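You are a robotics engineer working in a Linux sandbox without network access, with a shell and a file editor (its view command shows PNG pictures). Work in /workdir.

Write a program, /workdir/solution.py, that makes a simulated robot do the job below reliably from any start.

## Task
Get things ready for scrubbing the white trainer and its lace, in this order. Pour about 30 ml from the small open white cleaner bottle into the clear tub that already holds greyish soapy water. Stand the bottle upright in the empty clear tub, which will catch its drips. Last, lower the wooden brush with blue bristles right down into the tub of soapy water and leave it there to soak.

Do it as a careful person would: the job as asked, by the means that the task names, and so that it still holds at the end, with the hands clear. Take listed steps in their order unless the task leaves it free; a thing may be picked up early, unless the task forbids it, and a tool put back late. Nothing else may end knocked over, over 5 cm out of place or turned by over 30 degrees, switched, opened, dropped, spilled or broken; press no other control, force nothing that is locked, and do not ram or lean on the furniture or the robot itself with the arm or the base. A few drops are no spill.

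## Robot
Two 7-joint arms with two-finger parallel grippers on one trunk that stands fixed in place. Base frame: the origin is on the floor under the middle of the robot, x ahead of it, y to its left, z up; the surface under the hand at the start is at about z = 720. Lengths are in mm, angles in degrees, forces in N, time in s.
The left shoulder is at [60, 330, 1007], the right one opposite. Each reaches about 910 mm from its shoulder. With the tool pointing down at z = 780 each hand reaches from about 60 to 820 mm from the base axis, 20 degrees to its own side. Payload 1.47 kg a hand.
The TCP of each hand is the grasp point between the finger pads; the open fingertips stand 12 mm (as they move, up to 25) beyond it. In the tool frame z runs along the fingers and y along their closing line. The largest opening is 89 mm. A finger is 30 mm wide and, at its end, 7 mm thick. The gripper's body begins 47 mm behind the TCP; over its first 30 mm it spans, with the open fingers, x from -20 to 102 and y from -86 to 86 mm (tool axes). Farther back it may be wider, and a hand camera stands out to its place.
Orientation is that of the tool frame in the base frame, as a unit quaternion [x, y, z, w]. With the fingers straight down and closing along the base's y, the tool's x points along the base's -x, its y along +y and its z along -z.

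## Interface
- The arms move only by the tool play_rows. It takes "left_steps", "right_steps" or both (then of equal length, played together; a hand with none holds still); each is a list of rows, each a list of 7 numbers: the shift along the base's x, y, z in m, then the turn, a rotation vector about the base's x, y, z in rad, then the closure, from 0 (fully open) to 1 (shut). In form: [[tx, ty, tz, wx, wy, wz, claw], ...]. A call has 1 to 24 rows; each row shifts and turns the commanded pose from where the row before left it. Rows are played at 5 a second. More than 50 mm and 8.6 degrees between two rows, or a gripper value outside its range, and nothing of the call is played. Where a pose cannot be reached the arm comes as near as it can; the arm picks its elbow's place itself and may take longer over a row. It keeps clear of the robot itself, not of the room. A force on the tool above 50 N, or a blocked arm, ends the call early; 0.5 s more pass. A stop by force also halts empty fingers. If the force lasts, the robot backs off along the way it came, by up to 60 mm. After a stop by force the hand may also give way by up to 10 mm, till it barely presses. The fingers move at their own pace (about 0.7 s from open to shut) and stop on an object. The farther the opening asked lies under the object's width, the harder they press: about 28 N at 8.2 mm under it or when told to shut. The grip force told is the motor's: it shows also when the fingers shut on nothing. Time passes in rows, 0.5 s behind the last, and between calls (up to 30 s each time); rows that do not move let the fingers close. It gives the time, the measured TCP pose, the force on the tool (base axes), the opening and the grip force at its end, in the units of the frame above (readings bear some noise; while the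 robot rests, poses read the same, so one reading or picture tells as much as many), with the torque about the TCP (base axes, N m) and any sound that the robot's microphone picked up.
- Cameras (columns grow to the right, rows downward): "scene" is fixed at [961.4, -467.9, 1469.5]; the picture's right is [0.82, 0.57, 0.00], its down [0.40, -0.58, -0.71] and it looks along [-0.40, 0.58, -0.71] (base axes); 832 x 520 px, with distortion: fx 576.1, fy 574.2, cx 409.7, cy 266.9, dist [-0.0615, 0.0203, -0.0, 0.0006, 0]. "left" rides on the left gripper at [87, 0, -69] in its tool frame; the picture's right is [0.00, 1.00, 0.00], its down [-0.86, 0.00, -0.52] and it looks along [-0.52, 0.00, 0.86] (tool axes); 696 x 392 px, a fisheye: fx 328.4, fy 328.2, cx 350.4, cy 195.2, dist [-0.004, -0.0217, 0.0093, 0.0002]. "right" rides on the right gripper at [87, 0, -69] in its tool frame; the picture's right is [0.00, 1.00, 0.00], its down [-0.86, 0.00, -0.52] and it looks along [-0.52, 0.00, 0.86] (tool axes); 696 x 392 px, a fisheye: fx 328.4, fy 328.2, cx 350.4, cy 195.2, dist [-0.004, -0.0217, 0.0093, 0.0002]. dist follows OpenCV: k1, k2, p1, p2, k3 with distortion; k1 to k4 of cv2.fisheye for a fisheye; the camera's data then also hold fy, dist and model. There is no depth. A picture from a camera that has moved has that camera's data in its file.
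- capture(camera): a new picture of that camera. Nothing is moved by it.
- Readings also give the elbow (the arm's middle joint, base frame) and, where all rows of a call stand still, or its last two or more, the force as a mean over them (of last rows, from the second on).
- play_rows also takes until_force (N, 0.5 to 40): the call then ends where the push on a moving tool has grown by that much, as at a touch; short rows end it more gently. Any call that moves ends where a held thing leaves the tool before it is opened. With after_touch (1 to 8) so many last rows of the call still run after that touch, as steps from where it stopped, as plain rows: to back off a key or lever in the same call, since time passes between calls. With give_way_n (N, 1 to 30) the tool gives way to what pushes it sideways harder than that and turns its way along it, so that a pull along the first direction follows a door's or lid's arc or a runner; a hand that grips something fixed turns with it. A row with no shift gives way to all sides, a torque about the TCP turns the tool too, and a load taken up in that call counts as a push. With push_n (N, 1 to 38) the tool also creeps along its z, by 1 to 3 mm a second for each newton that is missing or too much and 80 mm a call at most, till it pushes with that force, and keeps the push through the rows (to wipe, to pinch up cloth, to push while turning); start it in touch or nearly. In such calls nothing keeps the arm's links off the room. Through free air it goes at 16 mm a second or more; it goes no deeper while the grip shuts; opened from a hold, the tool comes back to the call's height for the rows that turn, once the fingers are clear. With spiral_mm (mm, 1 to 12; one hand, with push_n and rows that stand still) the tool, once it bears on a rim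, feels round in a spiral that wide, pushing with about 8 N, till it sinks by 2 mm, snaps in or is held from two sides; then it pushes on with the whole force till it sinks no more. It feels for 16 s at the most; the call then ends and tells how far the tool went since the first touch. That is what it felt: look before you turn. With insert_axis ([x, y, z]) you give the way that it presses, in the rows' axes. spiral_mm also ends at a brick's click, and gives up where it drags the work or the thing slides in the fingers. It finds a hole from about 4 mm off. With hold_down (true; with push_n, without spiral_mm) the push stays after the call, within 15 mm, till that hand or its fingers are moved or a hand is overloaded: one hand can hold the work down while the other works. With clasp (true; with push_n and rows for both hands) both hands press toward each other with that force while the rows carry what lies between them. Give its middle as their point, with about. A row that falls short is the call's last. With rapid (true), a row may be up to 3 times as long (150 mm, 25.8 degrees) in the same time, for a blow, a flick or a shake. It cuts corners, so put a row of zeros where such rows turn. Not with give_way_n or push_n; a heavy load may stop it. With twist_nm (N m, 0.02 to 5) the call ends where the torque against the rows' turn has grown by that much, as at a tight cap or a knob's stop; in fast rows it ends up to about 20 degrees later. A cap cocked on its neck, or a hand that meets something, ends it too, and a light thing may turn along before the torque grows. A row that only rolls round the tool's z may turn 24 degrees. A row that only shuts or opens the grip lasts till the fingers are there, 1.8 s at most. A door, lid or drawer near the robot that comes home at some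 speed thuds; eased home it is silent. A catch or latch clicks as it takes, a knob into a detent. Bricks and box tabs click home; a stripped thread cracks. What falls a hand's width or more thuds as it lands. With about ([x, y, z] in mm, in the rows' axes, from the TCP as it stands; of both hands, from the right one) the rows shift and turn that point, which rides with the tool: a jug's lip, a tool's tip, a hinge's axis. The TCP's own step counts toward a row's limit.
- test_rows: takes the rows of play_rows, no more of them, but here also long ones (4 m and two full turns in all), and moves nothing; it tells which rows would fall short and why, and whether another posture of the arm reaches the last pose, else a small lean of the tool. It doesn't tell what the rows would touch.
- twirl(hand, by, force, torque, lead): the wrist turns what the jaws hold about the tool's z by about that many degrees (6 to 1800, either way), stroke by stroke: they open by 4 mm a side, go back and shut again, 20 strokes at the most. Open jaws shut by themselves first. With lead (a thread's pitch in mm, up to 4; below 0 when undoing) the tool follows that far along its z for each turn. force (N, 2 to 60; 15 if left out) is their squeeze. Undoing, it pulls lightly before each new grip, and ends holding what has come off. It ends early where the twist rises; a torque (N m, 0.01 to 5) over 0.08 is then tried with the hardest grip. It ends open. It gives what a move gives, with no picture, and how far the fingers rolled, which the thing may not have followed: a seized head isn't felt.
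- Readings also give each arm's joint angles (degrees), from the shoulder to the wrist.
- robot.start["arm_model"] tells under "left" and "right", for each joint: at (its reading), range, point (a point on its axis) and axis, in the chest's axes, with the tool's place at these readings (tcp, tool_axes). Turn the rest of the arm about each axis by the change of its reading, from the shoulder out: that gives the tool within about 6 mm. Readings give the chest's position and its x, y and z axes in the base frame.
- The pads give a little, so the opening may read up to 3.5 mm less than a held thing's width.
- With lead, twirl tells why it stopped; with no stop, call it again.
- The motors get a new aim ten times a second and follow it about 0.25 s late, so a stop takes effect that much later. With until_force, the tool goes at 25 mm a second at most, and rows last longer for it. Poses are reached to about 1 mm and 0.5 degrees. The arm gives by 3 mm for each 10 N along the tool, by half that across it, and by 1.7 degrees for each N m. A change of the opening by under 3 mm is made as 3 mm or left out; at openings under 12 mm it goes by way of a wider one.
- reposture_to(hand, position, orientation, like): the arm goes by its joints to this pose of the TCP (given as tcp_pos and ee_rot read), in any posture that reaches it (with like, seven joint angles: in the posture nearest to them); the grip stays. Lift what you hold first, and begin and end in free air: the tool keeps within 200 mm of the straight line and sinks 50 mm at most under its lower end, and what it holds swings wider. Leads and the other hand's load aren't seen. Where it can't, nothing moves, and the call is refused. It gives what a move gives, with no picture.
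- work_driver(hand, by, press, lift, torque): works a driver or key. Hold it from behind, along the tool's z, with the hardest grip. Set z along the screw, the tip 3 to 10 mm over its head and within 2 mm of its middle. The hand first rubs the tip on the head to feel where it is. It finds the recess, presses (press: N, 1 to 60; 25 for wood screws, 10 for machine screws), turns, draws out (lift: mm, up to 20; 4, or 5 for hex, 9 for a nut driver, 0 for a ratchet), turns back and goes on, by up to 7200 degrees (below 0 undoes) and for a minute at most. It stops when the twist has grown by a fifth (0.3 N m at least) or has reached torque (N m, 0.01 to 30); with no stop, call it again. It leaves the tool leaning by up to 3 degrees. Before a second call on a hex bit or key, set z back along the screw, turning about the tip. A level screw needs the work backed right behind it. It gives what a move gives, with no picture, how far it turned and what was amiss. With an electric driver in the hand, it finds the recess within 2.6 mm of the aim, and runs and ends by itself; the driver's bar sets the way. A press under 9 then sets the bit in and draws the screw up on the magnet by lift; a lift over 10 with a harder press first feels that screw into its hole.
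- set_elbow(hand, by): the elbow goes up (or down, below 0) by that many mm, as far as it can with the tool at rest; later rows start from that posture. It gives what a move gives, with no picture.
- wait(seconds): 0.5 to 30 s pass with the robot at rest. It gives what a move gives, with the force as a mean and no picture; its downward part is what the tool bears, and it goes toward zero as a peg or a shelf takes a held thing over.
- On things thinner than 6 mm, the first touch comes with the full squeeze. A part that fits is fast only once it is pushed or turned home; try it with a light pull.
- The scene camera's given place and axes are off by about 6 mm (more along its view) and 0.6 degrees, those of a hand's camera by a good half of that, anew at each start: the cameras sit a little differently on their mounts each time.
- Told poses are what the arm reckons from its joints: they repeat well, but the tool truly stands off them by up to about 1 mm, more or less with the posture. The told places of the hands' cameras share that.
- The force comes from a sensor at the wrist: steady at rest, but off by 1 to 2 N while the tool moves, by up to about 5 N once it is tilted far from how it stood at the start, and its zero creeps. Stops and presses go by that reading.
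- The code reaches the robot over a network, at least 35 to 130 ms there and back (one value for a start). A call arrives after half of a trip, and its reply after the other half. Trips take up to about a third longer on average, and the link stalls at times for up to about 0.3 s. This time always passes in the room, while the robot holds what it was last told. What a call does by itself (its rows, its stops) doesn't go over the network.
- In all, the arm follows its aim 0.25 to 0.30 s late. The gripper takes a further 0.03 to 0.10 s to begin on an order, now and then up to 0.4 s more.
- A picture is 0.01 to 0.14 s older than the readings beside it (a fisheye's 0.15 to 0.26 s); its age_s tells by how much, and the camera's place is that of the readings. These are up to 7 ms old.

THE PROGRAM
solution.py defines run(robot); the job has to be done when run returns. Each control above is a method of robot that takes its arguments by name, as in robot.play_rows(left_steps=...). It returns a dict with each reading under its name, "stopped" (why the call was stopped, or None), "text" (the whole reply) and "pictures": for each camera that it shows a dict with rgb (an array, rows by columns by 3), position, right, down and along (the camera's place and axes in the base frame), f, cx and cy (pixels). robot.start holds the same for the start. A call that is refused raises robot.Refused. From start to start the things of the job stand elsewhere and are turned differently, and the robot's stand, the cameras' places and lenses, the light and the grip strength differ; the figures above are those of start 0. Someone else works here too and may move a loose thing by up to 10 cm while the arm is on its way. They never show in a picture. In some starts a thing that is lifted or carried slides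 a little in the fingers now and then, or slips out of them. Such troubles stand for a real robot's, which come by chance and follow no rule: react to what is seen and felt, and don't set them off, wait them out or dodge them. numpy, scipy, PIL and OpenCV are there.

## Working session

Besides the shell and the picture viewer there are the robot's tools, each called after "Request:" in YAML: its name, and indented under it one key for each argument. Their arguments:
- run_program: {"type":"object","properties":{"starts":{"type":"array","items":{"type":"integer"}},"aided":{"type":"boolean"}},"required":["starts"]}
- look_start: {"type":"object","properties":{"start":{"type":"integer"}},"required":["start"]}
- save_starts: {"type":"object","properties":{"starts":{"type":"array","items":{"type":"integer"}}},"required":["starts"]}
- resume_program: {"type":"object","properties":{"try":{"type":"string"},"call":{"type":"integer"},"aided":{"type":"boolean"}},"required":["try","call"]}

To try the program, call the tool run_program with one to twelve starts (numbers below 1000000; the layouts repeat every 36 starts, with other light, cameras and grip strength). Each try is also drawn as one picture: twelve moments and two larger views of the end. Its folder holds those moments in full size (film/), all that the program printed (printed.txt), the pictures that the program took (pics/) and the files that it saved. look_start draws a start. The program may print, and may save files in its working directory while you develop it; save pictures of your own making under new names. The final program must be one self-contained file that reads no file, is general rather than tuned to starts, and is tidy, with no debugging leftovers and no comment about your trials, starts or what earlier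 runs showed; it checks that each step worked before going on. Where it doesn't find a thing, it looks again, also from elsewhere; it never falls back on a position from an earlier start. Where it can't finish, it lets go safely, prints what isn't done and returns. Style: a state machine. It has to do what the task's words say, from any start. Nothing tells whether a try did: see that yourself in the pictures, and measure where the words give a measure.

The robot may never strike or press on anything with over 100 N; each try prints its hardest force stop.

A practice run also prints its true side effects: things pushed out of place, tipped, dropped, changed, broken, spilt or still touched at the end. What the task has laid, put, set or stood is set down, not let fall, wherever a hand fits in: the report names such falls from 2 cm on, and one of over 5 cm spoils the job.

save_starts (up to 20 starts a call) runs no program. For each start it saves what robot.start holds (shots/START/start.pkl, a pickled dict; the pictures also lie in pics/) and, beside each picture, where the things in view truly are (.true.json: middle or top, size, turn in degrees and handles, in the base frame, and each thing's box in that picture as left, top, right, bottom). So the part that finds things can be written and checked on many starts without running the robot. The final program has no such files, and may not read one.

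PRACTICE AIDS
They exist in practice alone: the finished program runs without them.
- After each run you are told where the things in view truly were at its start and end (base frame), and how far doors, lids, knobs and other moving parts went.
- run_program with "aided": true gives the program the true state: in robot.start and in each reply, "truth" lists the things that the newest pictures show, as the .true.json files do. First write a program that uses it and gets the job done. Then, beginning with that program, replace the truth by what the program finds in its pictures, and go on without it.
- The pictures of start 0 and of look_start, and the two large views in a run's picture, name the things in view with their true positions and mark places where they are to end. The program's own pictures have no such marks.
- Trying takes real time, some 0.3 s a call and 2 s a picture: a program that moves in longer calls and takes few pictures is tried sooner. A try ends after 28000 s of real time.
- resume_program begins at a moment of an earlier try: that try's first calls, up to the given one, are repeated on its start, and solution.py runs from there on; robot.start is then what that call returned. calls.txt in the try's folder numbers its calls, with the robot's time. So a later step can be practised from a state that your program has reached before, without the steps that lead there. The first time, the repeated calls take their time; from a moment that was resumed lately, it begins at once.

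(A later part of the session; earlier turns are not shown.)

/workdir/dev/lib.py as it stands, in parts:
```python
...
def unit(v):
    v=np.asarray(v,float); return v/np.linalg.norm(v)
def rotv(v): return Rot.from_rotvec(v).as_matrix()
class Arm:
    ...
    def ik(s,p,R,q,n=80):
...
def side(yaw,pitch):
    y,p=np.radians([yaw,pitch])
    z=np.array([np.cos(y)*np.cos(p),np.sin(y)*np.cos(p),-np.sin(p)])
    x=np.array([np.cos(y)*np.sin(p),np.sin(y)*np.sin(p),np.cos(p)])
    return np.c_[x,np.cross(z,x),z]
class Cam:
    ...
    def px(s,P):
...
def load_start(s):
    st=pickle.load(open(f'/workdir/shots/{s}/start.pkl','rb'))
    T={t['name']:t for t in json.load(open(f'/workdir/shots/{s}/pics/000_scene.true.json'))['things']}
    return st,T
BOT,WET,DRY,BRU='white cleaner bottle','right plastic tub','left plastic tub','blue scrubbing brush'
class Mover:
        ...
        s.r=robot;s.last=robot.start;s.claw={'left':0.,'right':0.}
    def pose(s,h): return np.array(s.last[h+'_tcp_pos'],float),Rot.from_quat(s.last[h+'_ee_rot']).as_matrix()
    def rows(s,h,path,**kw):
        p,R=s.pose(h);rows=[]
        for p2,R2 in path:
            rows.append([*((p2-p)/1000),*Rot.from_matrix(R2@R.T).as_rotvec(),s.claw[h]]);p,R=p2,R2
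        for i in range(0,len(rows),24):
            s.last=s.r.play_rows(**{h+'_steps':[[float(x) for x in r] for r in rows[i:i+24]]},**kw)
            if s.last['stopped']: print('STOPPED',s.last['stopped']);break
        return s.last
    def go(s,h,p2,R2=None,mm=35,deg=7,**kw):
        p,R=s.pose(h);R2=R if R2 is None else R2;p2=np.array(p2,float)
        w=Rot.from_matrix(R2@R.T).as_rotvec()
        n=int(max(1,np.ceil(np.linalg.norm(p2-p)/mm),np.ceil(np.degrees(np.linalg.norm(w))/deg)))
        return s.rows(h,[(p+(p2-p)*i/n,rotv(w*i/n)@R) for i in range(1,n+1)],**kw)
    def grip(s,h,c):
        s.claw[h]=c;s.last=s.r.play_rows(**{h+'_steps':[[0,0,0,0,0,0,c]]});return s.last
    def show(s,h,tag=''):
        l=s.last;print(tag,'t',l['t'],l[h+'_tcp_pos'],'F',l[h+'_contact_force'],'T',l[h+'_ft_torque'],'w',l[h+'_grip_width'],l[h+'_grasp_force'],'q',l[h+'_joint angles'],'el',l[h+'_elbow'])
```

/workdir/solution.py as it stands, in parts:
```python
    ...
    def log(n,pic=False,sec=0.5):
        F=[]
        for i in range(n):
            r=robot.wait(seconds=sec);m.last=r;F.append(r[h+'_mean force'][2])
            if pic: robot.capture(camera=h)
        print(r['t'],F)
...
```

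Request:
resume_program:
  try: "runs/003_start0"
  call: 20
  aided: true

```text
start 0: the program crashed; ended at 166 s after 103 calls; force stops 0; side effects: cleaner bottle tipped; cleaner bottle is still touched; picture: runs/006_start0/film.png
truly, at the start (base frame, mm): white cleaner bottle middle [848.0, -51.0, 777.0], turned -92.0 degrees; right plastic tub middle [590.0, 67.0, 751.0], turned -96.0 degrees; left plastic tub middle [665.0, -136.0, 751.0], turned 82.0 degrees; blue scrubbing brush middle [863.0, 192.0, 737.0], turned 77.0 degrees; purple toothbrush middle [624.0, 211.0, 728.0], turned 40.0 degrees; black suede brush middle [680.0, 309.0, 730.0], turned -20.0 degrees; white shoelace middle [605.0, 479.0, 735.0]
truly, at the end (base frame, mm): white cleaner bottle middle [647.0, 49.0, 835.0], turned 44.0 degrees; right plastic tub middle [590.0, 67.0, 751.0], turned -96.0 degrees; left plastic tub middle [665.0, -136.0, 751.0], turned 82.0 degrees; blue scrubbing brush middle [863.0, 192.0, 737.0], turned 77.0 degrees; purple toothbrush middle [624.0, 211.0, 728.0], turned 40.0 degrees; black suede brush middle [680.0, 309.0, 730.0], turned -20.0 degrees; white bottle cap middle [950.0, 20.0, 734.0], turned -90.0 degrees; sponge middle [780.0, -280.0, 736.0]; black polishing block middle [973.0, -127.0, 742.0], turned -94.0 degrees; red cloth middle [789.0, 404.0, 733.0], its own corners [[621.0, 409.0, 743.0], [802.0, 394.0, 725.0], [881.0, 487.0, 723.0], [838.0, 413.0, 773.0]], 45% lying open; white shoelace middle [605.0, 479.0, 735.0]
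66.6 [-1.41, -1.38, -1.38, -1.37, -1.39]
73.7 [-1.37, -1.38, -1.39, -1.37, -1.35]
80.5 [-1.43, -1.44, -1.44, -1.46, -1.43]
87.4 [-1.44, -1.46, -1.45, -1.43, -1.44]
94.2 [-1.4, -1.39, -1.4, -1.41, -1.42]
101.0 [-1.31, -1.3, -1.31, -1.31, -1.3]
107.8 [-1.34, -1.32, -1.32, -1.35, -1.31]
114.7 [-1.33, -1.37, -1.39, -1.38, -1.39]
121.5 [-1.38, -1.38, -1.38, -1.33, -1.36]
127.5 [-1.32, -1.32, -1.3, -1.32]
pour
143.9 [-1.36, -1.27, -1.26, -1.28, -1.28, -1.28, -1.28, -1.29, -1.27, -1.29, -1.29, -1.31]
158.1 [-1.28, -1.28, -1.31]
165.3 [-1.2, -1.19, -1.22, -1.23, -1.21]
Traceback (most recent call last):
  File "solution.py", line 31, in run
    to(80,110,4);log(3,True,2);to(110,80,4);log(5);robot.capture(camera=h)
    ~~^^^^^^^^^^
  File "solution.py", line 17, in to
    n=int(np.ceil(abs(a-b)/step));return m.rows(h,[at(a+(b-a)*i/n) for i in range(1,n+1)])
                                         ~~~~~~^^^^^^^^^^^^^^^^^^^^^^^^^^^^^^^^^^^^^^^^^^^
  File "/workdir/dev/lib.py", line 69, in rows
    s.last=s.r.play_rows(**{h+'_steps':[[float(x) for x in r] for r in rows[i:i+24]]},**kw)
           ~~~~~~~~~~~~~^^^^^^^^^^^^^^^^^^^^^^^^^^^^^^^^^^^^^^^^^^^^^^^^^^^^^^^^^^^^^^^^^^^
Refused: row 7 steps farther than a row can; nothing moved
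```

```bash
cd /workdir; cat >> dev/lib.py <<'E'
def load_pic(f):
    d=json.load(open(f[:-4]+'.json'));d['rgb']=cv2.imread(f)[...,::-1].copy();return Cam(d)
def topview(c,cx,cy,z,hx,hy,res=1.0):
    X,Y=np.meshgrid(cx+np.arange(hx,-hx,-res),cy+np.arange(hy,-hy,-res),indexing='ij')
    uv=c.px(np.stack([X,Y,np.full_like(X,z)],-1)).astype(np.float32)
    return cv2.remap(c.rgb,uv[...,0],uv[...,1],cv2.INTER_LINEAR)
def label(im,t):
    im=np.ascontiguousarray(im);cv2.putText(im,str(t),(4,16),0,.5,(255,255,0),1);return im
def grid(ims,cols,name):
    ims=list(ims)
    while len(ims)%cols: ims.append(ims[0]*0)
    cv2.imwrite(f'/workdir/view/{name}.png',np.vstack([np.hstack(ims[i:i+cols]) for i in range(0,len(ims),cols)])[...,::-1])
E
python3 - <<'E'
import sys,glob;sys.path.insert(0,'/workdir/dev')
from lib import *
fs=sorted(glob.glob('/workdir/runs/006_start0/pics/*_right.png'));print(len(fs))
sel=[fs[i] for i in [0,1,2,3,4,5,6,8,15,-1]]
A=[];B=[]
for f in sel:
    c=load_pic(f)
    A.append(label(cv2.resize(c.rgb[200:370,250:420],(300,300),interpolation=cv2.INTER_CUBIC),f[-13:-4]))
    B.append(topview(c,590,67,735,75,75,0.5))
grid(A[:5]+B[:5]+A[5:]+B[5:],5,'a')
E
```

```text
20
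```

View /workdir/view/a.png

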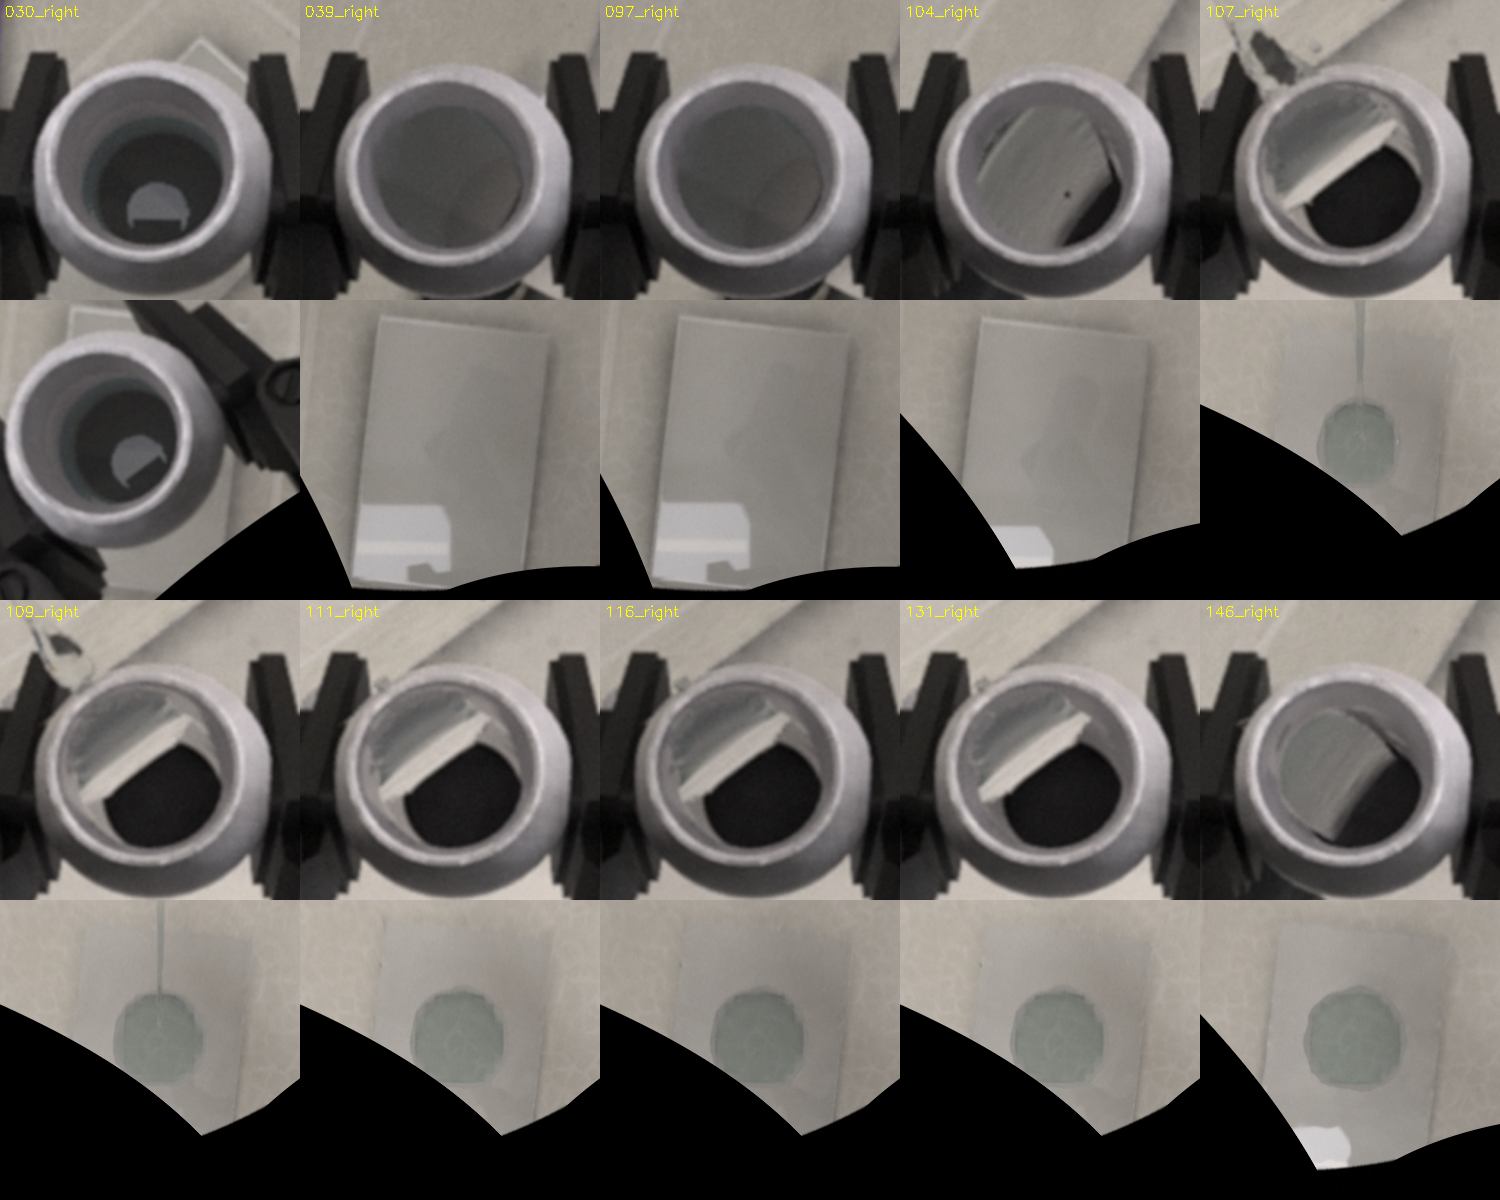

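```bash
cd /workdir; python3 - <<'E'
import sys,glob;sys.path.insert(0,'/workdir/dev')
from lib import *
from scipy import ndimage as ni
def sideview(c,b,res=0.2,ims=None):
    # picture laid on the vertical plane through the axis that faces the camera
    d=unit(np.r_[(b-c.o)[:2],0]);l=np.array([d[1],-d[0],0])
    Z,U=np.meshgrid(np.arange(130,-20,-res),np.arange(-30,30,res),indexing='ij')
    P=b+U[...,None]*l+Z[...,None]*np.array([0,0,1.])
    uv=c.px(P).astype(np.float32);im=cv2.remap(c.rgb,uv[...,0],uv[...,1],cv2.INTER_CUBIC)
    for z in range(0,130,10): cv2.line(im,(0,int((130-z)/res)),(14,int((130-z)/res)),(255,0,0),1);cv2.putText(im,str(z),(15,int((130-z)/res)+4),0,.35,(255,0,0),1)
    for u in (-20,-12.5,0,12.5,20): cv2.line(im,(int((30+u)/res),0),(int((30+u)/res),40),(255,0,0),1)
    print(np.degrees(np.arctan2(c.o[2]-b[2]-57,np.linalg.norm((b-c.o)[:2]))))
    return im
ims=[sideview(load_pic('/workdir/runs/003_start0/pics/007_right.png'),np.array([848,-51,720.]))]
for s,cam in [(0,'right'),(24,'scene'),(31,'scene'),(10,'scene')]:
    st,T=load_start(s);ims.append(sideview(Cam(st['pictures'][cam]),np.r_[T[BOT]['centre'][:2],720.]))
grid(ims,5,'a')
E
```

```text
67.86362539764164
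35.11481559424339
38.41720850828586
45.01239259541057
39.99074773223804
```

View /workdir/view/a.png

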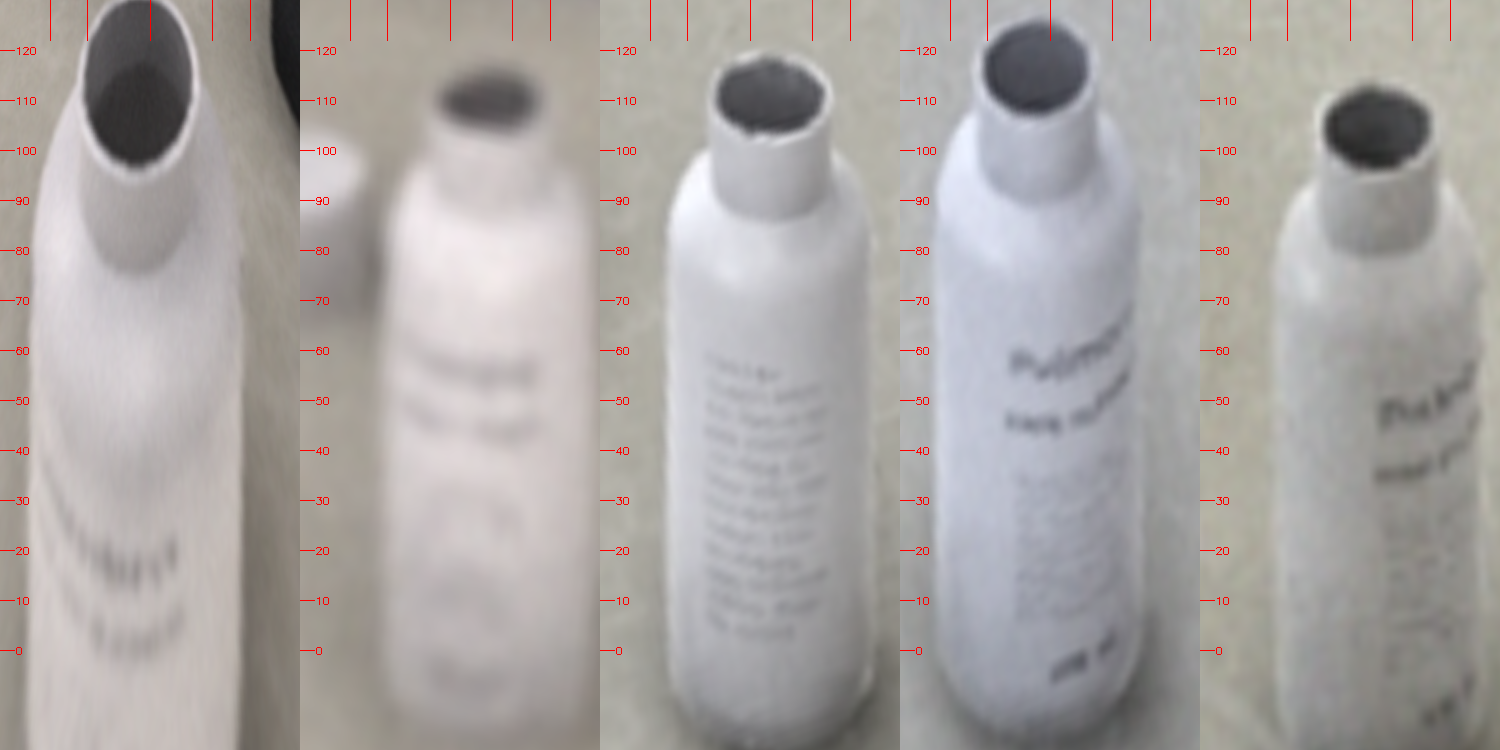

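```bash
cd /workdir; cat > dev/bot.py <<'E'
import sys,glob;sys.path.insert(0,'/workdir/dev')
from lib import *
from scipy import ndimage as ni
from scipy.optimize import minimize,brentq,least_squares
PZ=[2,86,90,94,98,114];PR=[18.8,18.8,17.8,15,10.8,10.8]
ZS=np.arange(2.25,114,.5);RS=np.interp(ZS,PZ,PR)
def vol(tilt,c):
    # liquid where z*cos(tilt)+u*sin(tilt)<c, u radial upward
    t=np.radians(tilt);u=np.clip((c-ZS*np.cos(t))/max(np.sin(t),1e-6)/RS,-1,1)
    return (RS**2*(np.arccos(-u)+u*np.sqrt(1-u*u))).sum()*.5/1000
def level(tilt,V): return brentq(lambda c:vol(tilt,c)-V,-150,150)
def holds(tilt,head=0):
    t=np.radians(tilt);k=ZS>=97;return vol(tilt,(ZS[k]*np.cos(t)-RS[k]*np.sin(t)).max()+head)
def samp(g,uv): return ni.map_coordinates(g,[uv[...,1],uv[...,0]],order=1,mode='nearest')
A=np.linspace(0,2*np.pi,72,endpoint=False)
def circ(c,a,r):
    e=unit(np.cross(a,[.3,.5,.1]));f=np.cross(a,e);return c+r*(np.cos(A)[:,None]*e+np.sin(A)[:,None]*f)
def tool(c):
    # tool frame from the camera's
    M=np.array([[0,1,0],[-.8557,0,-.5174],[-.5174,0,.8557]]);R=c.R.T@M;return c.o-R@np.array([86.6,0,-68.6]),R
def fit_mouth(c,m0,a):
    g=ni.gaussian_filter(c.rgb.astype(float).mean(2),.7)
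    def sc(m): return (samp(g,c.px(circ(m,a,11.4)))-.7*samp(g,c.px(circ(m,a,10.3)))-.3*samp(g,c.px(circ(m,a,12.5)))).mean()
    e=c.R[0];f=np.cross(a,e)
    best=max(((sc(m0+i*e+j*f+k*a),i,j,k) for i in np.arange(-3,3.1,.75) for j in np.arange(-9,9.1,.75) for k in (-4,0,4)))
    m=m0+best[1]*e+best[2]*f+best[3]*a
    r=minimize(lambda x:-sc(x),m,method='Nelder-Mead',options=dict(initial_simplex=m+np.vstack([[0,0,0],np.eye(3)*.6]),xatol=.02,fatol=.01));return r.x,-r.fun
if __name__=='__main__':
    print([(t,round(holds(t),1),round(holds(t,2),1)) for t in (50,60,65,70,75,80,83,86,89,92,96,100,105)],vol(0,98))
    ax=side(0,35).T@np.array([0,0,1.]);mo=side(0,35).T@np.array([2.5,0,42.])
    fs=sorted(glob.glob('/workdir/runs/005_start0/pics/*_right.png'));f6=sorted(glob.glob('/workdir/runs/006_start0/pics/*_right.png'))
    for f in ['/workdir/runs/003_start0/pics/009_right.png','/workdir/runs/003_start0/pics/016_right.png','/workdir/runs/003_start0/pics/027_right.png']+fs+f6[:7]+f6[-1:]:
        c=load_pic(f);p,R=tool(c);m,s=fit_mouth(c,p+R@mo,R@ax)
        print(f[-30:],'tilt %.1f'%np.degrees(np.arccos((R@ax)[2])),(side(0,35)@R.T@(m-p)).round(1),round(s,1))
E
python3 dev/bot.py
```

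```text
[(50, np.float64(102.2), np.float64(104.1)), (60, np.float64(96.3), np.float64(99.1)), (65, np.float64(91.5), np.float64(95.0)), (70, np.float64(84.3), np.float64(88.9)), (75, np.float64(72.4), np.float64(78.6)), (80, np.float64(53.7), np.float64(61.1)), (83, np.float64(41.7), np.float64(49.1)), (86, np.float64(29.9), np.float64(37.0)), (89, np.float64(19.0), np.float64(25.5)), (92, np.float64(10.9), np.float64(16.8)), (96, np.float64(4.5), np.float64(8.6)), (100, np.float64(2.4), np.float64(5.0)), (105, np.float64(1.5), np.float64(3.4))] 102.97728777130642
/003_start0/pics/009_right.png tilt 0.6 [ 5.4  4.2 43. ] 74.4
/003_start0/pics/016_right.png tilt 0.6 [ 5.4  4.2 43.5] 81.7
/003_start0/pics/027_right.png tilt 0.5 [ 5.5  4.1 43.5] 75.4
/005_start0/pics/031_right.png tilt 0.4 [ 3.2  4.3 41.7] 84.9
/005_start0/pics/035_right.png tilt 30.0 [ 3.2  4.1 41.6] 85.7
/005_start0/pics/039_right.png tilt 50.0 [ 0.9  3.9 40.1] 60.2
/005_start0/pics/042_right.png tilt 59.8 [ 0.8  3.8 40.2] 73.3
/005_start0/pics/046_right.png tilt 66.1 [ 0.8  3.8 40.1] 75.8
/005_start0/pics/049_right.png tilt 71.9 [ 0.8  3.7 40.2] 71.3
/005_start0/pics/053_right.png tilt 75.9 [ 0.7  3.7 40.1] 70.7
/005_start0/pics/056_right.png tilt 80.1 [ 0.8  3.7 40.1] 70.9
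/005_start0/pics/060_right.png tilt 82.8 [ 0.8  3.7 40.2] 74.0
/005_start0/pics/063_right.png tilt 86.4 [ 0.8  3.7 40.2] 64.0
/005_start0/pics/067_right.png tilt 89.0 [ 0.8  3.8 40.3] 61.0
/005_start0/pics/071_right.png tilt 91.8 [ 0.8  3.7 40.4] 58.3
/005_start0/pics/074_right.png tilt 94.9 [ 0.8  3.7 40.3] 57.4
/005_start0/pics/078_right.png tilt 100.0 [ 0.8  3.7 40.4] 54.1
/005_start0/pics/082_right.png tilt 95.1 [ 0.8  3.7 40.5] 54.8
/005_start0/pics/086_right.png tilt 88.9 [ 0.8  3.7 40.3] 63.4
/005_start0/pics/089_right.png tilt 80.0 [ 0.8  3.8 40.1] 66.1
/005_start0/pics/093_right.png tilt 60.1 [-2.4  3.8 41.3] 69.6
/005_start0/pics/096_right.png tilt 29.7 [-2.3  4.  41.2] 69.2
/005_start0/pics/100_right.png tilt 0.8 [-2.3  4.1 41.6] 72.6
/006_start0/pics/030_right.png tilt nan [ 2.3  4.3 40.6] 77.8
/006_start0/pics/039_right.png tilt 70.0 [ 1.6  3.9 40.1] 61.3
/006_start0/pics/097_right.png tilt 69.8 [ 1.6  3.8 40.1] 62.1
/006_start0/pics/104_right.png tilt 79.8 [ 1.6  3.8 40.2] 63.4
/006_start0/pics/107_right.png tilt 96.0 [ 1.7  3.8 40.5] 60.1
/006_start0/pics/109_right.png tilt 96.0 [ 1.7  3.8 40.5] 60.7
/006_start0/pics/111_right.png tilt 96.0 [ 1.7  3.8 40.5] 61.3
/006_start0/pics/146_right.png tilt 80.0 [ 1.7  3.8 40.1] 67.5/workdir/dev/bot.py:34: RuntimeWarning: invalid value encountered in arccos
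  print(f[-30:],'tilt %.1f'%np.degrees(np.arccos((R@ax)[2])),(side(0,35)@R.T@(m-p)).round(1),round(s,1))
```

```bash
cd /workdir; cat > dev/bot2.py <<'E'
from bot import *
ax=side(0,35).T@np.array([0,0,1.]);mo=side(0,35).T@np.array([2.5,3.,41.])
fs=sorted(glob.glob('/workdir/runs/005_start0/pics/*_right.png'));f6=sorted(glob.glob('/workdir/runs/006_start0/pics/*_right.png'))
def fit_bottom(c,m,a):
    g=ni.gaussian_filter(c.rgb.astype(float).mean(2),.7)
    def sc(x):
        b=m-112*unit(a+x[0]*c.R[0]+x[1]*np.cross(a,c.R[0]));aa=unit(m-b)
        P=circ(b,aa,x[2]);d=unit(1);ok=np.linalg.norm(c.px(P)-c.px(m),axis=1)<41
        ok&=P[:,2]>b[2]-8
        return ((samp(g,c.px(circ(b,aa,x[2]+.8)))-samp(g,c.px(circ(b,aa,x[2]-.8))))*ok).sum(),aa
    best=max(((sc([i,j,r])[0],i,j,r) for i in np.arange(-.04,.041,.01) for j in np.arange(-.12,.121,.01) for r in (17,18,19)))
    r=minimize(lambda x:-sc(x)[0],best[1:],method='Nelder-Mead',options=dict(initial_simplex=np.array(best[1:])+np.vstack([[0,0,0],np.diag([.005,.005,.4])])))
    return sc(r.x)[1],r.x
def draw(f,loc,Vs):
    c=load_pic(f);p,R=tool(c);m,s=fit_mouth(c,p+R@mo,R@ax);a=R@loc
    tilt=np.degrees(np.arccos(a[2]));K=5;x0,y0=275,228
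    im=cv2.resize(c.rgb[y0:y0+120,x0:x0+120],None,fx=K,fy=K,interpolation=cv2.INTER_CUBIC);im=(255*(im/255)**.7).astype(np.uint8)
    def pl(P,col):
        for u in c.px(P): cv2.circle(im,(int((u[0]-x0+.5)*K),int((u[1]-y0+.5)*K)),1,col,-1)
    b=m-114*a;pl(circ(b+2*a,a,18.8),(255,255,0));pl(circ(m-16*a,a,10.8),(255,255,0))
    up=unit(np.array([0,0,1.])-a[2]*a);w=np.cross(a,up);t=np.radians(tilt)
    for V,col in zip(Vs,[(255,0,0),(0,255,0),(0,0,255)]):
        cc=level(tilt,V);u=(cc-ZS*np.cos(t))/np.sin(t);k=np.abs(u)<RS
        for sg in(1,-1): pl((b+ZS[:,None]*a+u[:,None]*up+sg*np.sqrt(np.abs(RS**2-u*u))[:,None]*w)[k][::3],col)
        if k[0]: pl(b+2*a+u[0]*up+np.linspace(-1,1,20)[:,None]*np.sqrt(RS[0]**2-u[0]**2)*w,col)
    return label(im,f'{f[-13:-4]} {tilt:.1f} {Vs}')
def loc(f):
    c=load_pic(f);p,R=tool(c);m,s=fit_mouth(c,p+R@mo,R@ax);a,x=fit_bottom(c,m,R@ax);print(f[-13:],x.round(3));return R.T@a
for f in fs[9:17]+f6[4:7]: loc(f)
l5=loc(fs[13]);l6=loc(f6[6])
grid([draw(f6[3],l6,[30,40,50]),draw(f6[6],l6,[5,10,20]),draw(f6[-1],l6,[10,20,30]),draw(fs[8],l5,[30,40,50]),draw(fs[11],l5,[10,20,30]),draw(fs[15],l5,[5,10,20])],3,'a')
E
cd dev; python3 bot2.py
```

```text
063_right.png [ 0.023 -0.068 19.095]
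067_right.png [ 0.027 -0.072 19.167]
071_right.png [ 1.5000e-02 -6.0000e-02  1.8402e+01]
074_right.png [ 1.4000e-02 -5.8000e-02  1.8259e+01]
078_right.png [ 1.4000e-02 -5.9000e-02  1.8358e+01]
082_right.png [ 1.5000e-02 -5.9000e-02  1.8375e+01]
086_right.png [ 1.6000e-02 -5.8000e-02  1.8384e+01]
089_right.png [ 1.7000e-02 -6.2000e-02  1.8799e+01]
107_right.png [ 1.4000e-02 -3.4000e-02  1.8027e+01]
109_right.png [ 1.4000e-02 -3.5000e-02  1.8062e+01]
111_right.png [ 1.4000e-02 -3.5000e-02  1.8055e+01]
078_right.png [ 1.4000e-02 -5.9000e-02  1.8358e+01]
111_right.png [ 1.4000e-02 -3.5000e-02  1.8055e+01]
```

View /workdir/view/a.png

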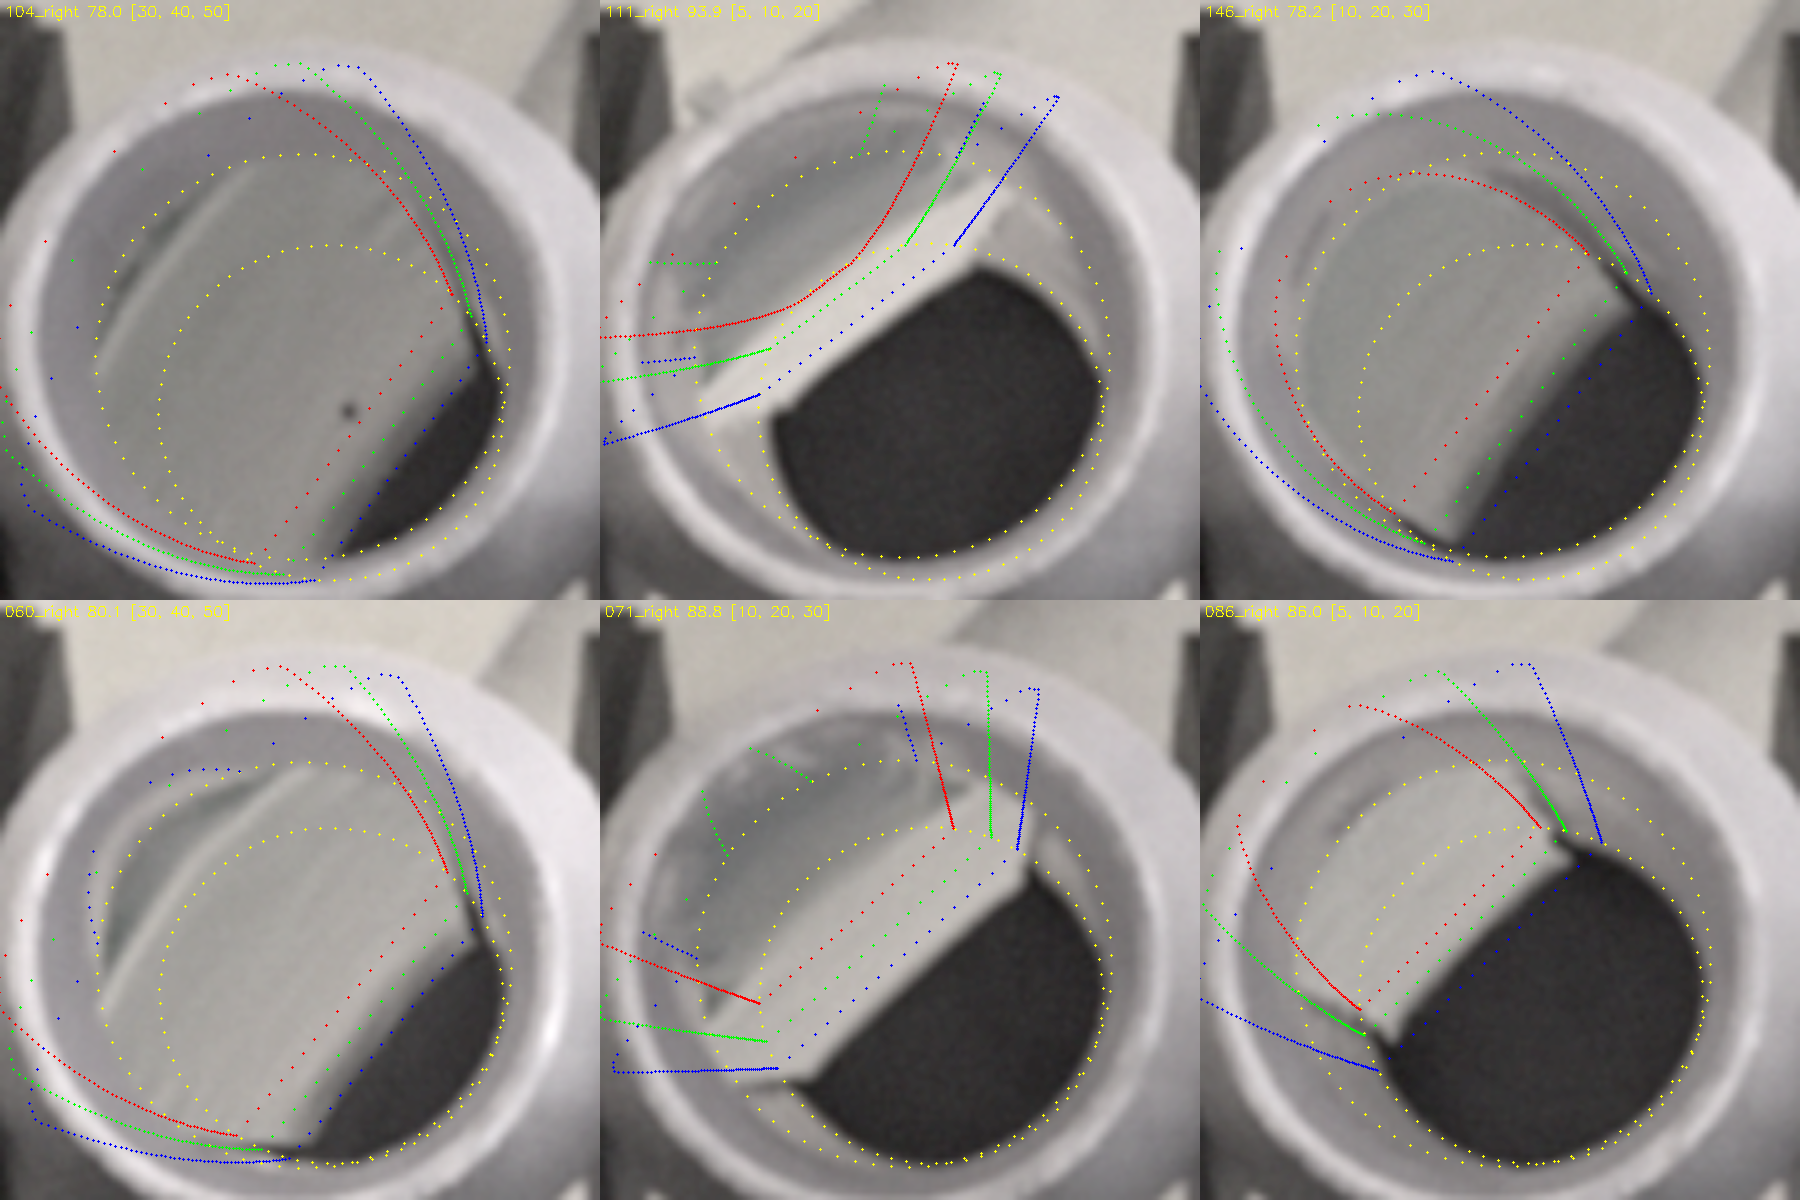

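```bash
cd /workdir/dev; cat > p1.py <<'E'
from bot import *
fs=sorted(glob.glob('/workdir/runs/005_start0/pics/*_right.png'));f6=sorted(glob.glob('/workdir/runs/006_start0/pics/*_right.png'))
A=[];B=[]
for f in fs[9:14]+fs[15:18]+[f6[i] for i in (4,5,6,-1)]:
    c=load_pic(f);t=topview(c,590,67,735,60,60,0.5)
    x=ni.gaussian_filter(t.astype(float),(1.5,1.5,0))+1;g=np.log(x[...,1]/x[...,0]);g-=np.median(g[t.sum(2)>30])
    mk=(g>0.025)&(t.sum(2)>30);l,n=ni.label(mk);a=np.bincount(l.ravel())[1:].max()*.25 if n else 0
    print(f[-30:],a,round(2*np.sqrt(a/np.pi),1))
    A.append(label(t,f[-13:-4]));B.append(np.dstack([np.clip(128+g*1500,0,255).astype(np.uint8)]*3))
grid(A[:6]+B[:6]+A[6:]+B[6:],6,'a')
E
python3 p1.py
```

```text
/005_start0/pics/063_right.png 0 0.0
/005_start0/pics/067_right.png 286.75 19.1
/005_start0/pics/071_right.png 823.25 32.4
/005_start0/pics/074_right.png 1289.25 40.5
/005_start0/pics/078_right.png 1460.5 43.1
/005_start0/pics/086_right.png 2146.5 52.3
/005_start0/pics/089_right.png 2172.25 52.6
/005_start0/pics/093_right.png 2222.5 53.2
/006_start0/pics/107_right.png 1252.5 39.9
/006_start0/pics/109_right.png 1553.75 44.5
/006_start0/pics/111_right.png 1726.0 46.9
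/006_start0/pics/146_right.png 1798.5 47.9
```

View /workdir/view/a.png

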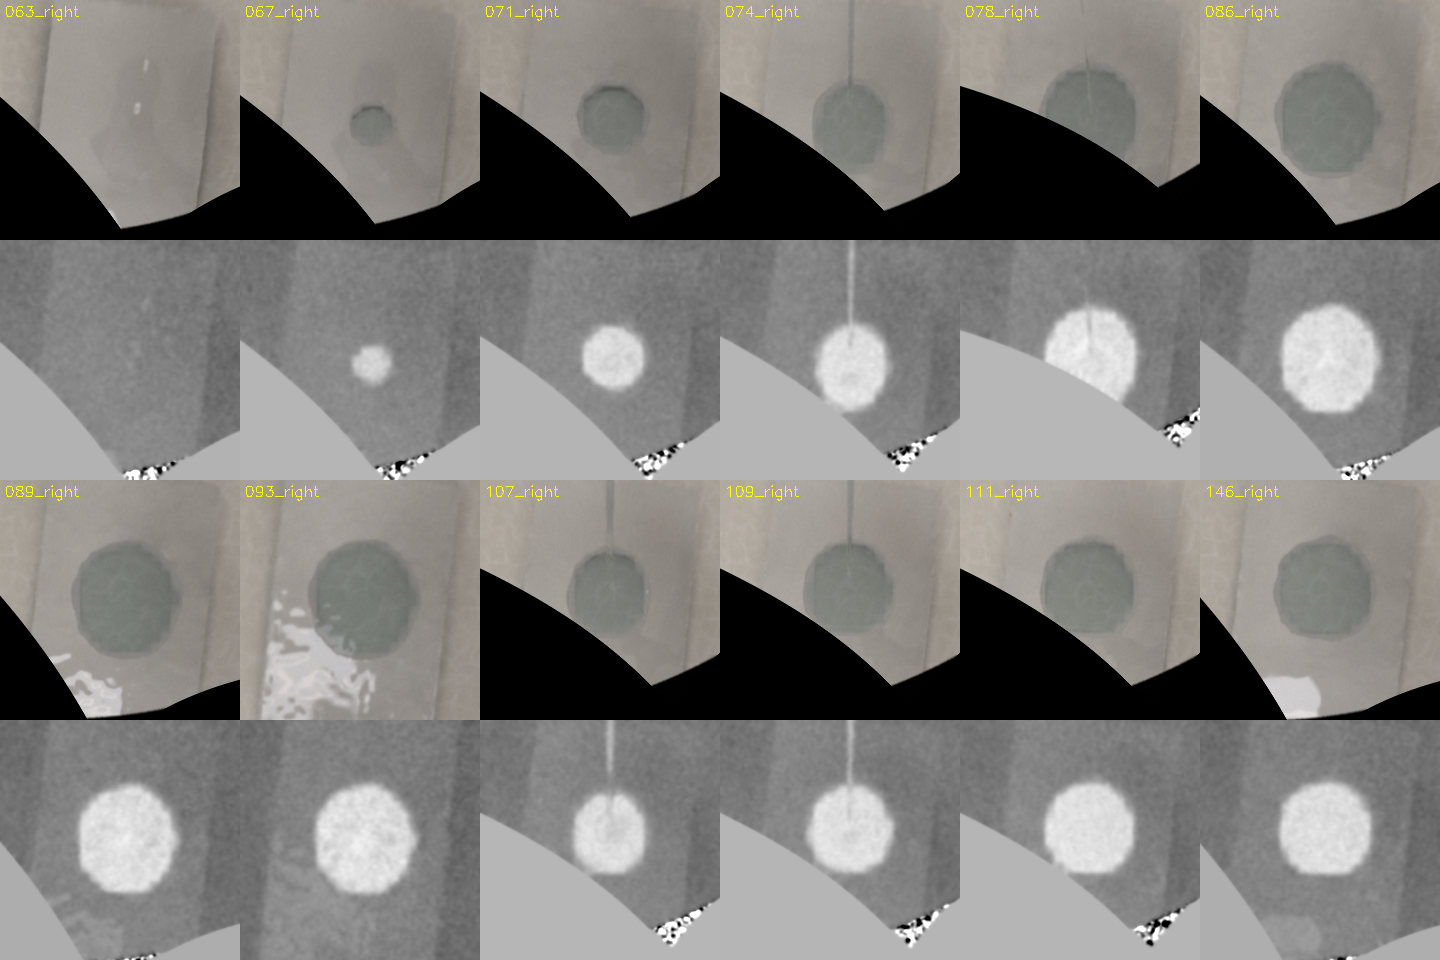

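```bash
cd /workdir/dev
python3 - <<'E'
from lib import *
ims=[]
for s,h in [(14,'left'),(4,'right'),(22,'right'),(24,'right')]:
    st,T=load_start(s);c=Cam(st['pictures']['scene']);p=np.array(st[h+'_tcp_pos']);R=Rot.from_quat(st[h+'_ee_rot']).as_matrix()
    # picture laid on the tool's xz (or yz) plane
    k=1 if s==22 else 0
    V,U=np.meshgrid(np.arange(-230,50,.4),np.arange(-110,120,.4),indexing='ij')
    P=p+U[...,None]*R[:,k]+V[...,None]*R[:,2]
    uv=c.px(P).astype(np.float32);im=cv2.remap(c.rgb,uv[...,0],uv[...,1],cv2.INTER_CUBIC)
    for v in range(-220,50,20): cv2.line(im,(0,int((v+230)/.4)),(575,int((v+230)/.4)),(255,80,80),1) if v%100==0 else None;cv2.putText(im,str(v),(0,int((v+230)/.4)+4),0,.35,(255,255,0),1)
    for u in range(-100,120,20): cv2.line(im,(int((u+110)/.4),0),(int((u+110)/.4),700),(255,80,80),1) if u in(-60,0,60) else None;cv2.putText(im,str(u),(int((u+110)/.4)-8,695),0,.35,(255,255,0),1)
    ims.append(im);print(R.T@unit(c.o-p))
grid(ims[:3],3,'a')
E
```

```text
[ 0.08902226  0.81130347 -0.57780767]
[ 0.0370939  -0.70134242 -0.71185873]
[-0.83813112 -0.14255267 -0.52651208]
[-0.42645195 -0.83195511 -0.35494989]
```

View /workdir/view/a.png

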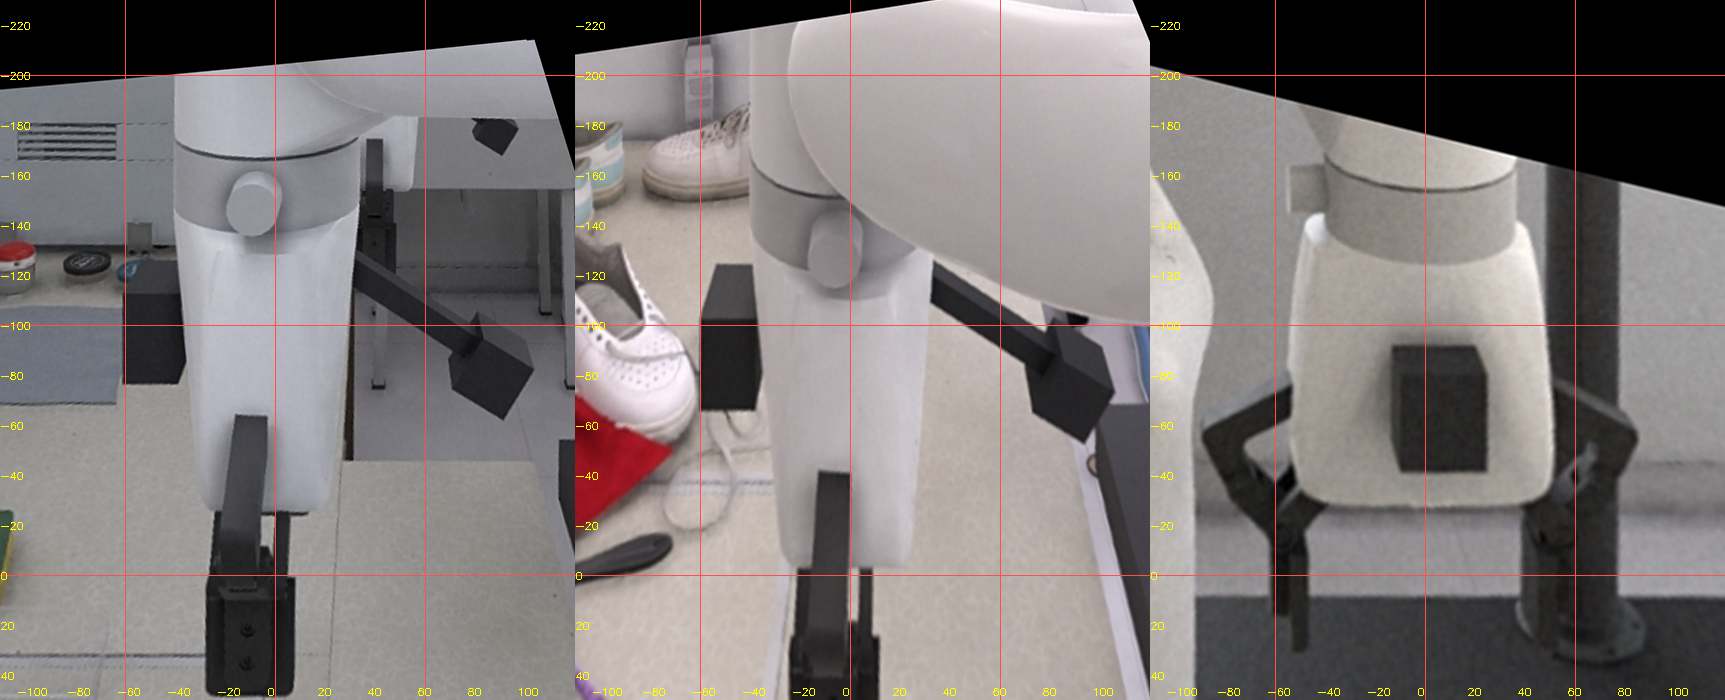

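```bash
cd /workdir; cat >> dev/lib.py <<'E'
def need(sh,p,R):
    z=R[:,2];f=p-247*z-sh;a=f@z;r=np.linalg.norm(f-a*z);return np.hypot(a,r-76)
def az_of(sh,p): return np.degrees(np.arctan2(p[1]-sh[1],p[0]-sh[0]))
def repost(m,arm,h,p,R,q0):
    q,e=arm.ik(np.array(p,float),R,q0)
    m.last=m.r.reposture_to(hand=h,position=[float(x) for x in p],orientation=[float(x) for x in Rot.from_matrix(R).as_quat()],like=[float(x) for x in q])
def survey(m,arms):
    for h,sg in (('left',1),('right',-1)):
        p=np.array([470,sg*170,1010.]);q0=np.array([35,-15,-15,135,-10,0,10.]) if h=='left' else np.array([35,-15,-15,135,-10,0,10.])
        repost(m,arms[h],h,p,side(-sg*10,40),q0)
    m.last=m.r.wait(seconds=.5)
    return [m.r.capture(camera=c) for c in('left','right','scene')]
E
cat > solution.py <<'E'
import sys;sys.path.insert(0,'/workdir/dev')
from lib import *
def run(robot):
    T={t['name']:t for t in robot.start['truth']}
    m=Mover(robot);arms={h:Arm(robot.start,h) for h in('left','right')}
    survey(m,arms);m.show('left');m.show('right')
    b=np.array(T[BOT]['centre'])
    h=min(arms,key=lambda h:np.linalg.norm(b-arms[h].shoulder));arm=arms[h];o='left' if h=='right' else 'right'
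    m.go(o,[380,380*(1 if o=='left' else -1),1010],side(0,50))
    az=az_of(arm.shoulder,b)
    for pitch,short in [(35,0),(35,3),(32,3),(30,5),(30,8),(30,11)]:
        R=side(az,pitch);f=side(az,0)[:,2];g=np.r_[b[:2],792.]-short*f
        if need(arm.shoulder,g,R)<643: break
    print(h,pitch,short,need(arm.shoulder,g,R))
    m.go(h,g-R[:,2]*110+[0,0,50],R);robot.capture(camera=h)
    m.go(h,g-R[:,2]*60,R);robot.capture(camera=h)
    m.go(h,g,R,mm=15);m.show(h,'at');print(g,m.pose(h)[0]-g);robot.capture(camera=h)
    m.grip(h,1.);robot.capture(camera=h)
    p,R=m.pose(h);ax=R.T@np.array([0,0,1.]);mouth=R.T@(np.r_[b[:2],834.]-p)
    def fz(): m.last=robot.wait(seconds=.5);return m.last[h+'_mean force'][2]
    def weigh(n):
        W=[]
        for i in range(n):
            p=m.pose(h)[0];m.go(h,p+[0,0,1.5]);a=fz();m.grip(h,.45);c=fz();W.append(c-a);m.go(h,p);m.grip(h,1.)
        print('weights',np.round(W,2),'mean %.3f'%np.mean(W))
    home=g-40*f
    m.go(h,home+[0,0,5],R,mm=15);m.go(h,home,R);m.grip(h,.45);m.grip(h,1.)
    weigh(10);robot.capture(camera=h)
    tub=np.array(T[WET]['centre']);R0=side(az_of(arm.shoulder,tub),pitch);lip=np.r_[tub[:2],815.];sg=-1 if h=='right' else 1
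    def at(tilt):
        s=np.sin(np.radians(pitch))**2
        al=np.arccos(np.clip((np.cos(np.radians(tilt))-s)/(1-s),-1,1))
        Q=R0@rotv([0,0,sg*al]);a=Q@ax
        z=lip[2]+max(0,114*np.cos(np.radians(tilt)))
        dn=np.array([0,0,-1.])+a[2]*a;dn=dn/max(np.linalg.norm(dn),.3)
        return np.r_[lip[:2],z]-Q@mouth-12*dn,Q
    def to(a,b,step=3):
        n=int(np.ceil(abs(a-b)/step));return m.rows(h,[at(a+(b-a)*i/n) for i in range(1,n+1)])
    m.go(h,home+[0,0,95],R,mm=20);m.go(h,*at(0),mm=25);robot.capture(camera=h)
    cur=0;seen=0;log=[]
    for t in [60,68]+list(range(72,104,3)):
        to(cur,t);cur=t;m.last=robot.wait(seconds=2.5);c=Cam(robot.capture(camera=h)['pictures'][h])
        tv=topview(c,tub[0],tub[1],735,40,40,.5);ok=tv.sum(2)>60
        x=cv2.GaussianBlur(tv.astype(float),(0,0),1.5)+1;gg=np.log(x[...,1]/x[...,0])
        if t==60: ref=np.median(gg[ok])
        a=((gg-ref>.03)&ok).sum()*.25;log.append((t,a))
        if a>2000: break
    print(log);m.show(h)
    to(cur,75);robot.wait(seconds=1);robot.capture(camera=h);to(75,55);robot.capture(camera=h);robot.capture(camera='scene');to(55,0)
    m.go(h,home+[0,0,95],R,mm=25);m.go(h,home+[0,0,10],R,mm=20);m.go(h,home+[0,0,-6],R,mm=3,until_force=2);m.show(h,'down');m.grip(h,.45);m.go(h,home,R);m.grip(h,1.)
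    weigh(10);robot.capture(camera=h)
    dry=np.array(T[DRY]['centre']);R1=side(az_of(arm.shoulder,dry),pitch);g1=np.r_[dry[:2],792.]
    m.go(h,home+[0,0,95],R,mm=20);m.go(h,g1+[0,0,95],R1,mm=25);robot.capture(camera=h)
    m.go(h,g1+[0,0,14],R1,mm=15);m.go(h,g1+[0,0,-6],R1,mm=3,until_force=2);m.show(h,'tub')
    m.grip(h,.35);m.show(h);p=m.pose(h)[0];m.go(h,p-R1[:,2]*60+[0,0,20],R1,mm=12);robot.capture(camera=h);m.go(h,p-R1[:,2]*110+[0,0,70],R1);robot.capture(camera=h)
E
```

```text
(no output)
```

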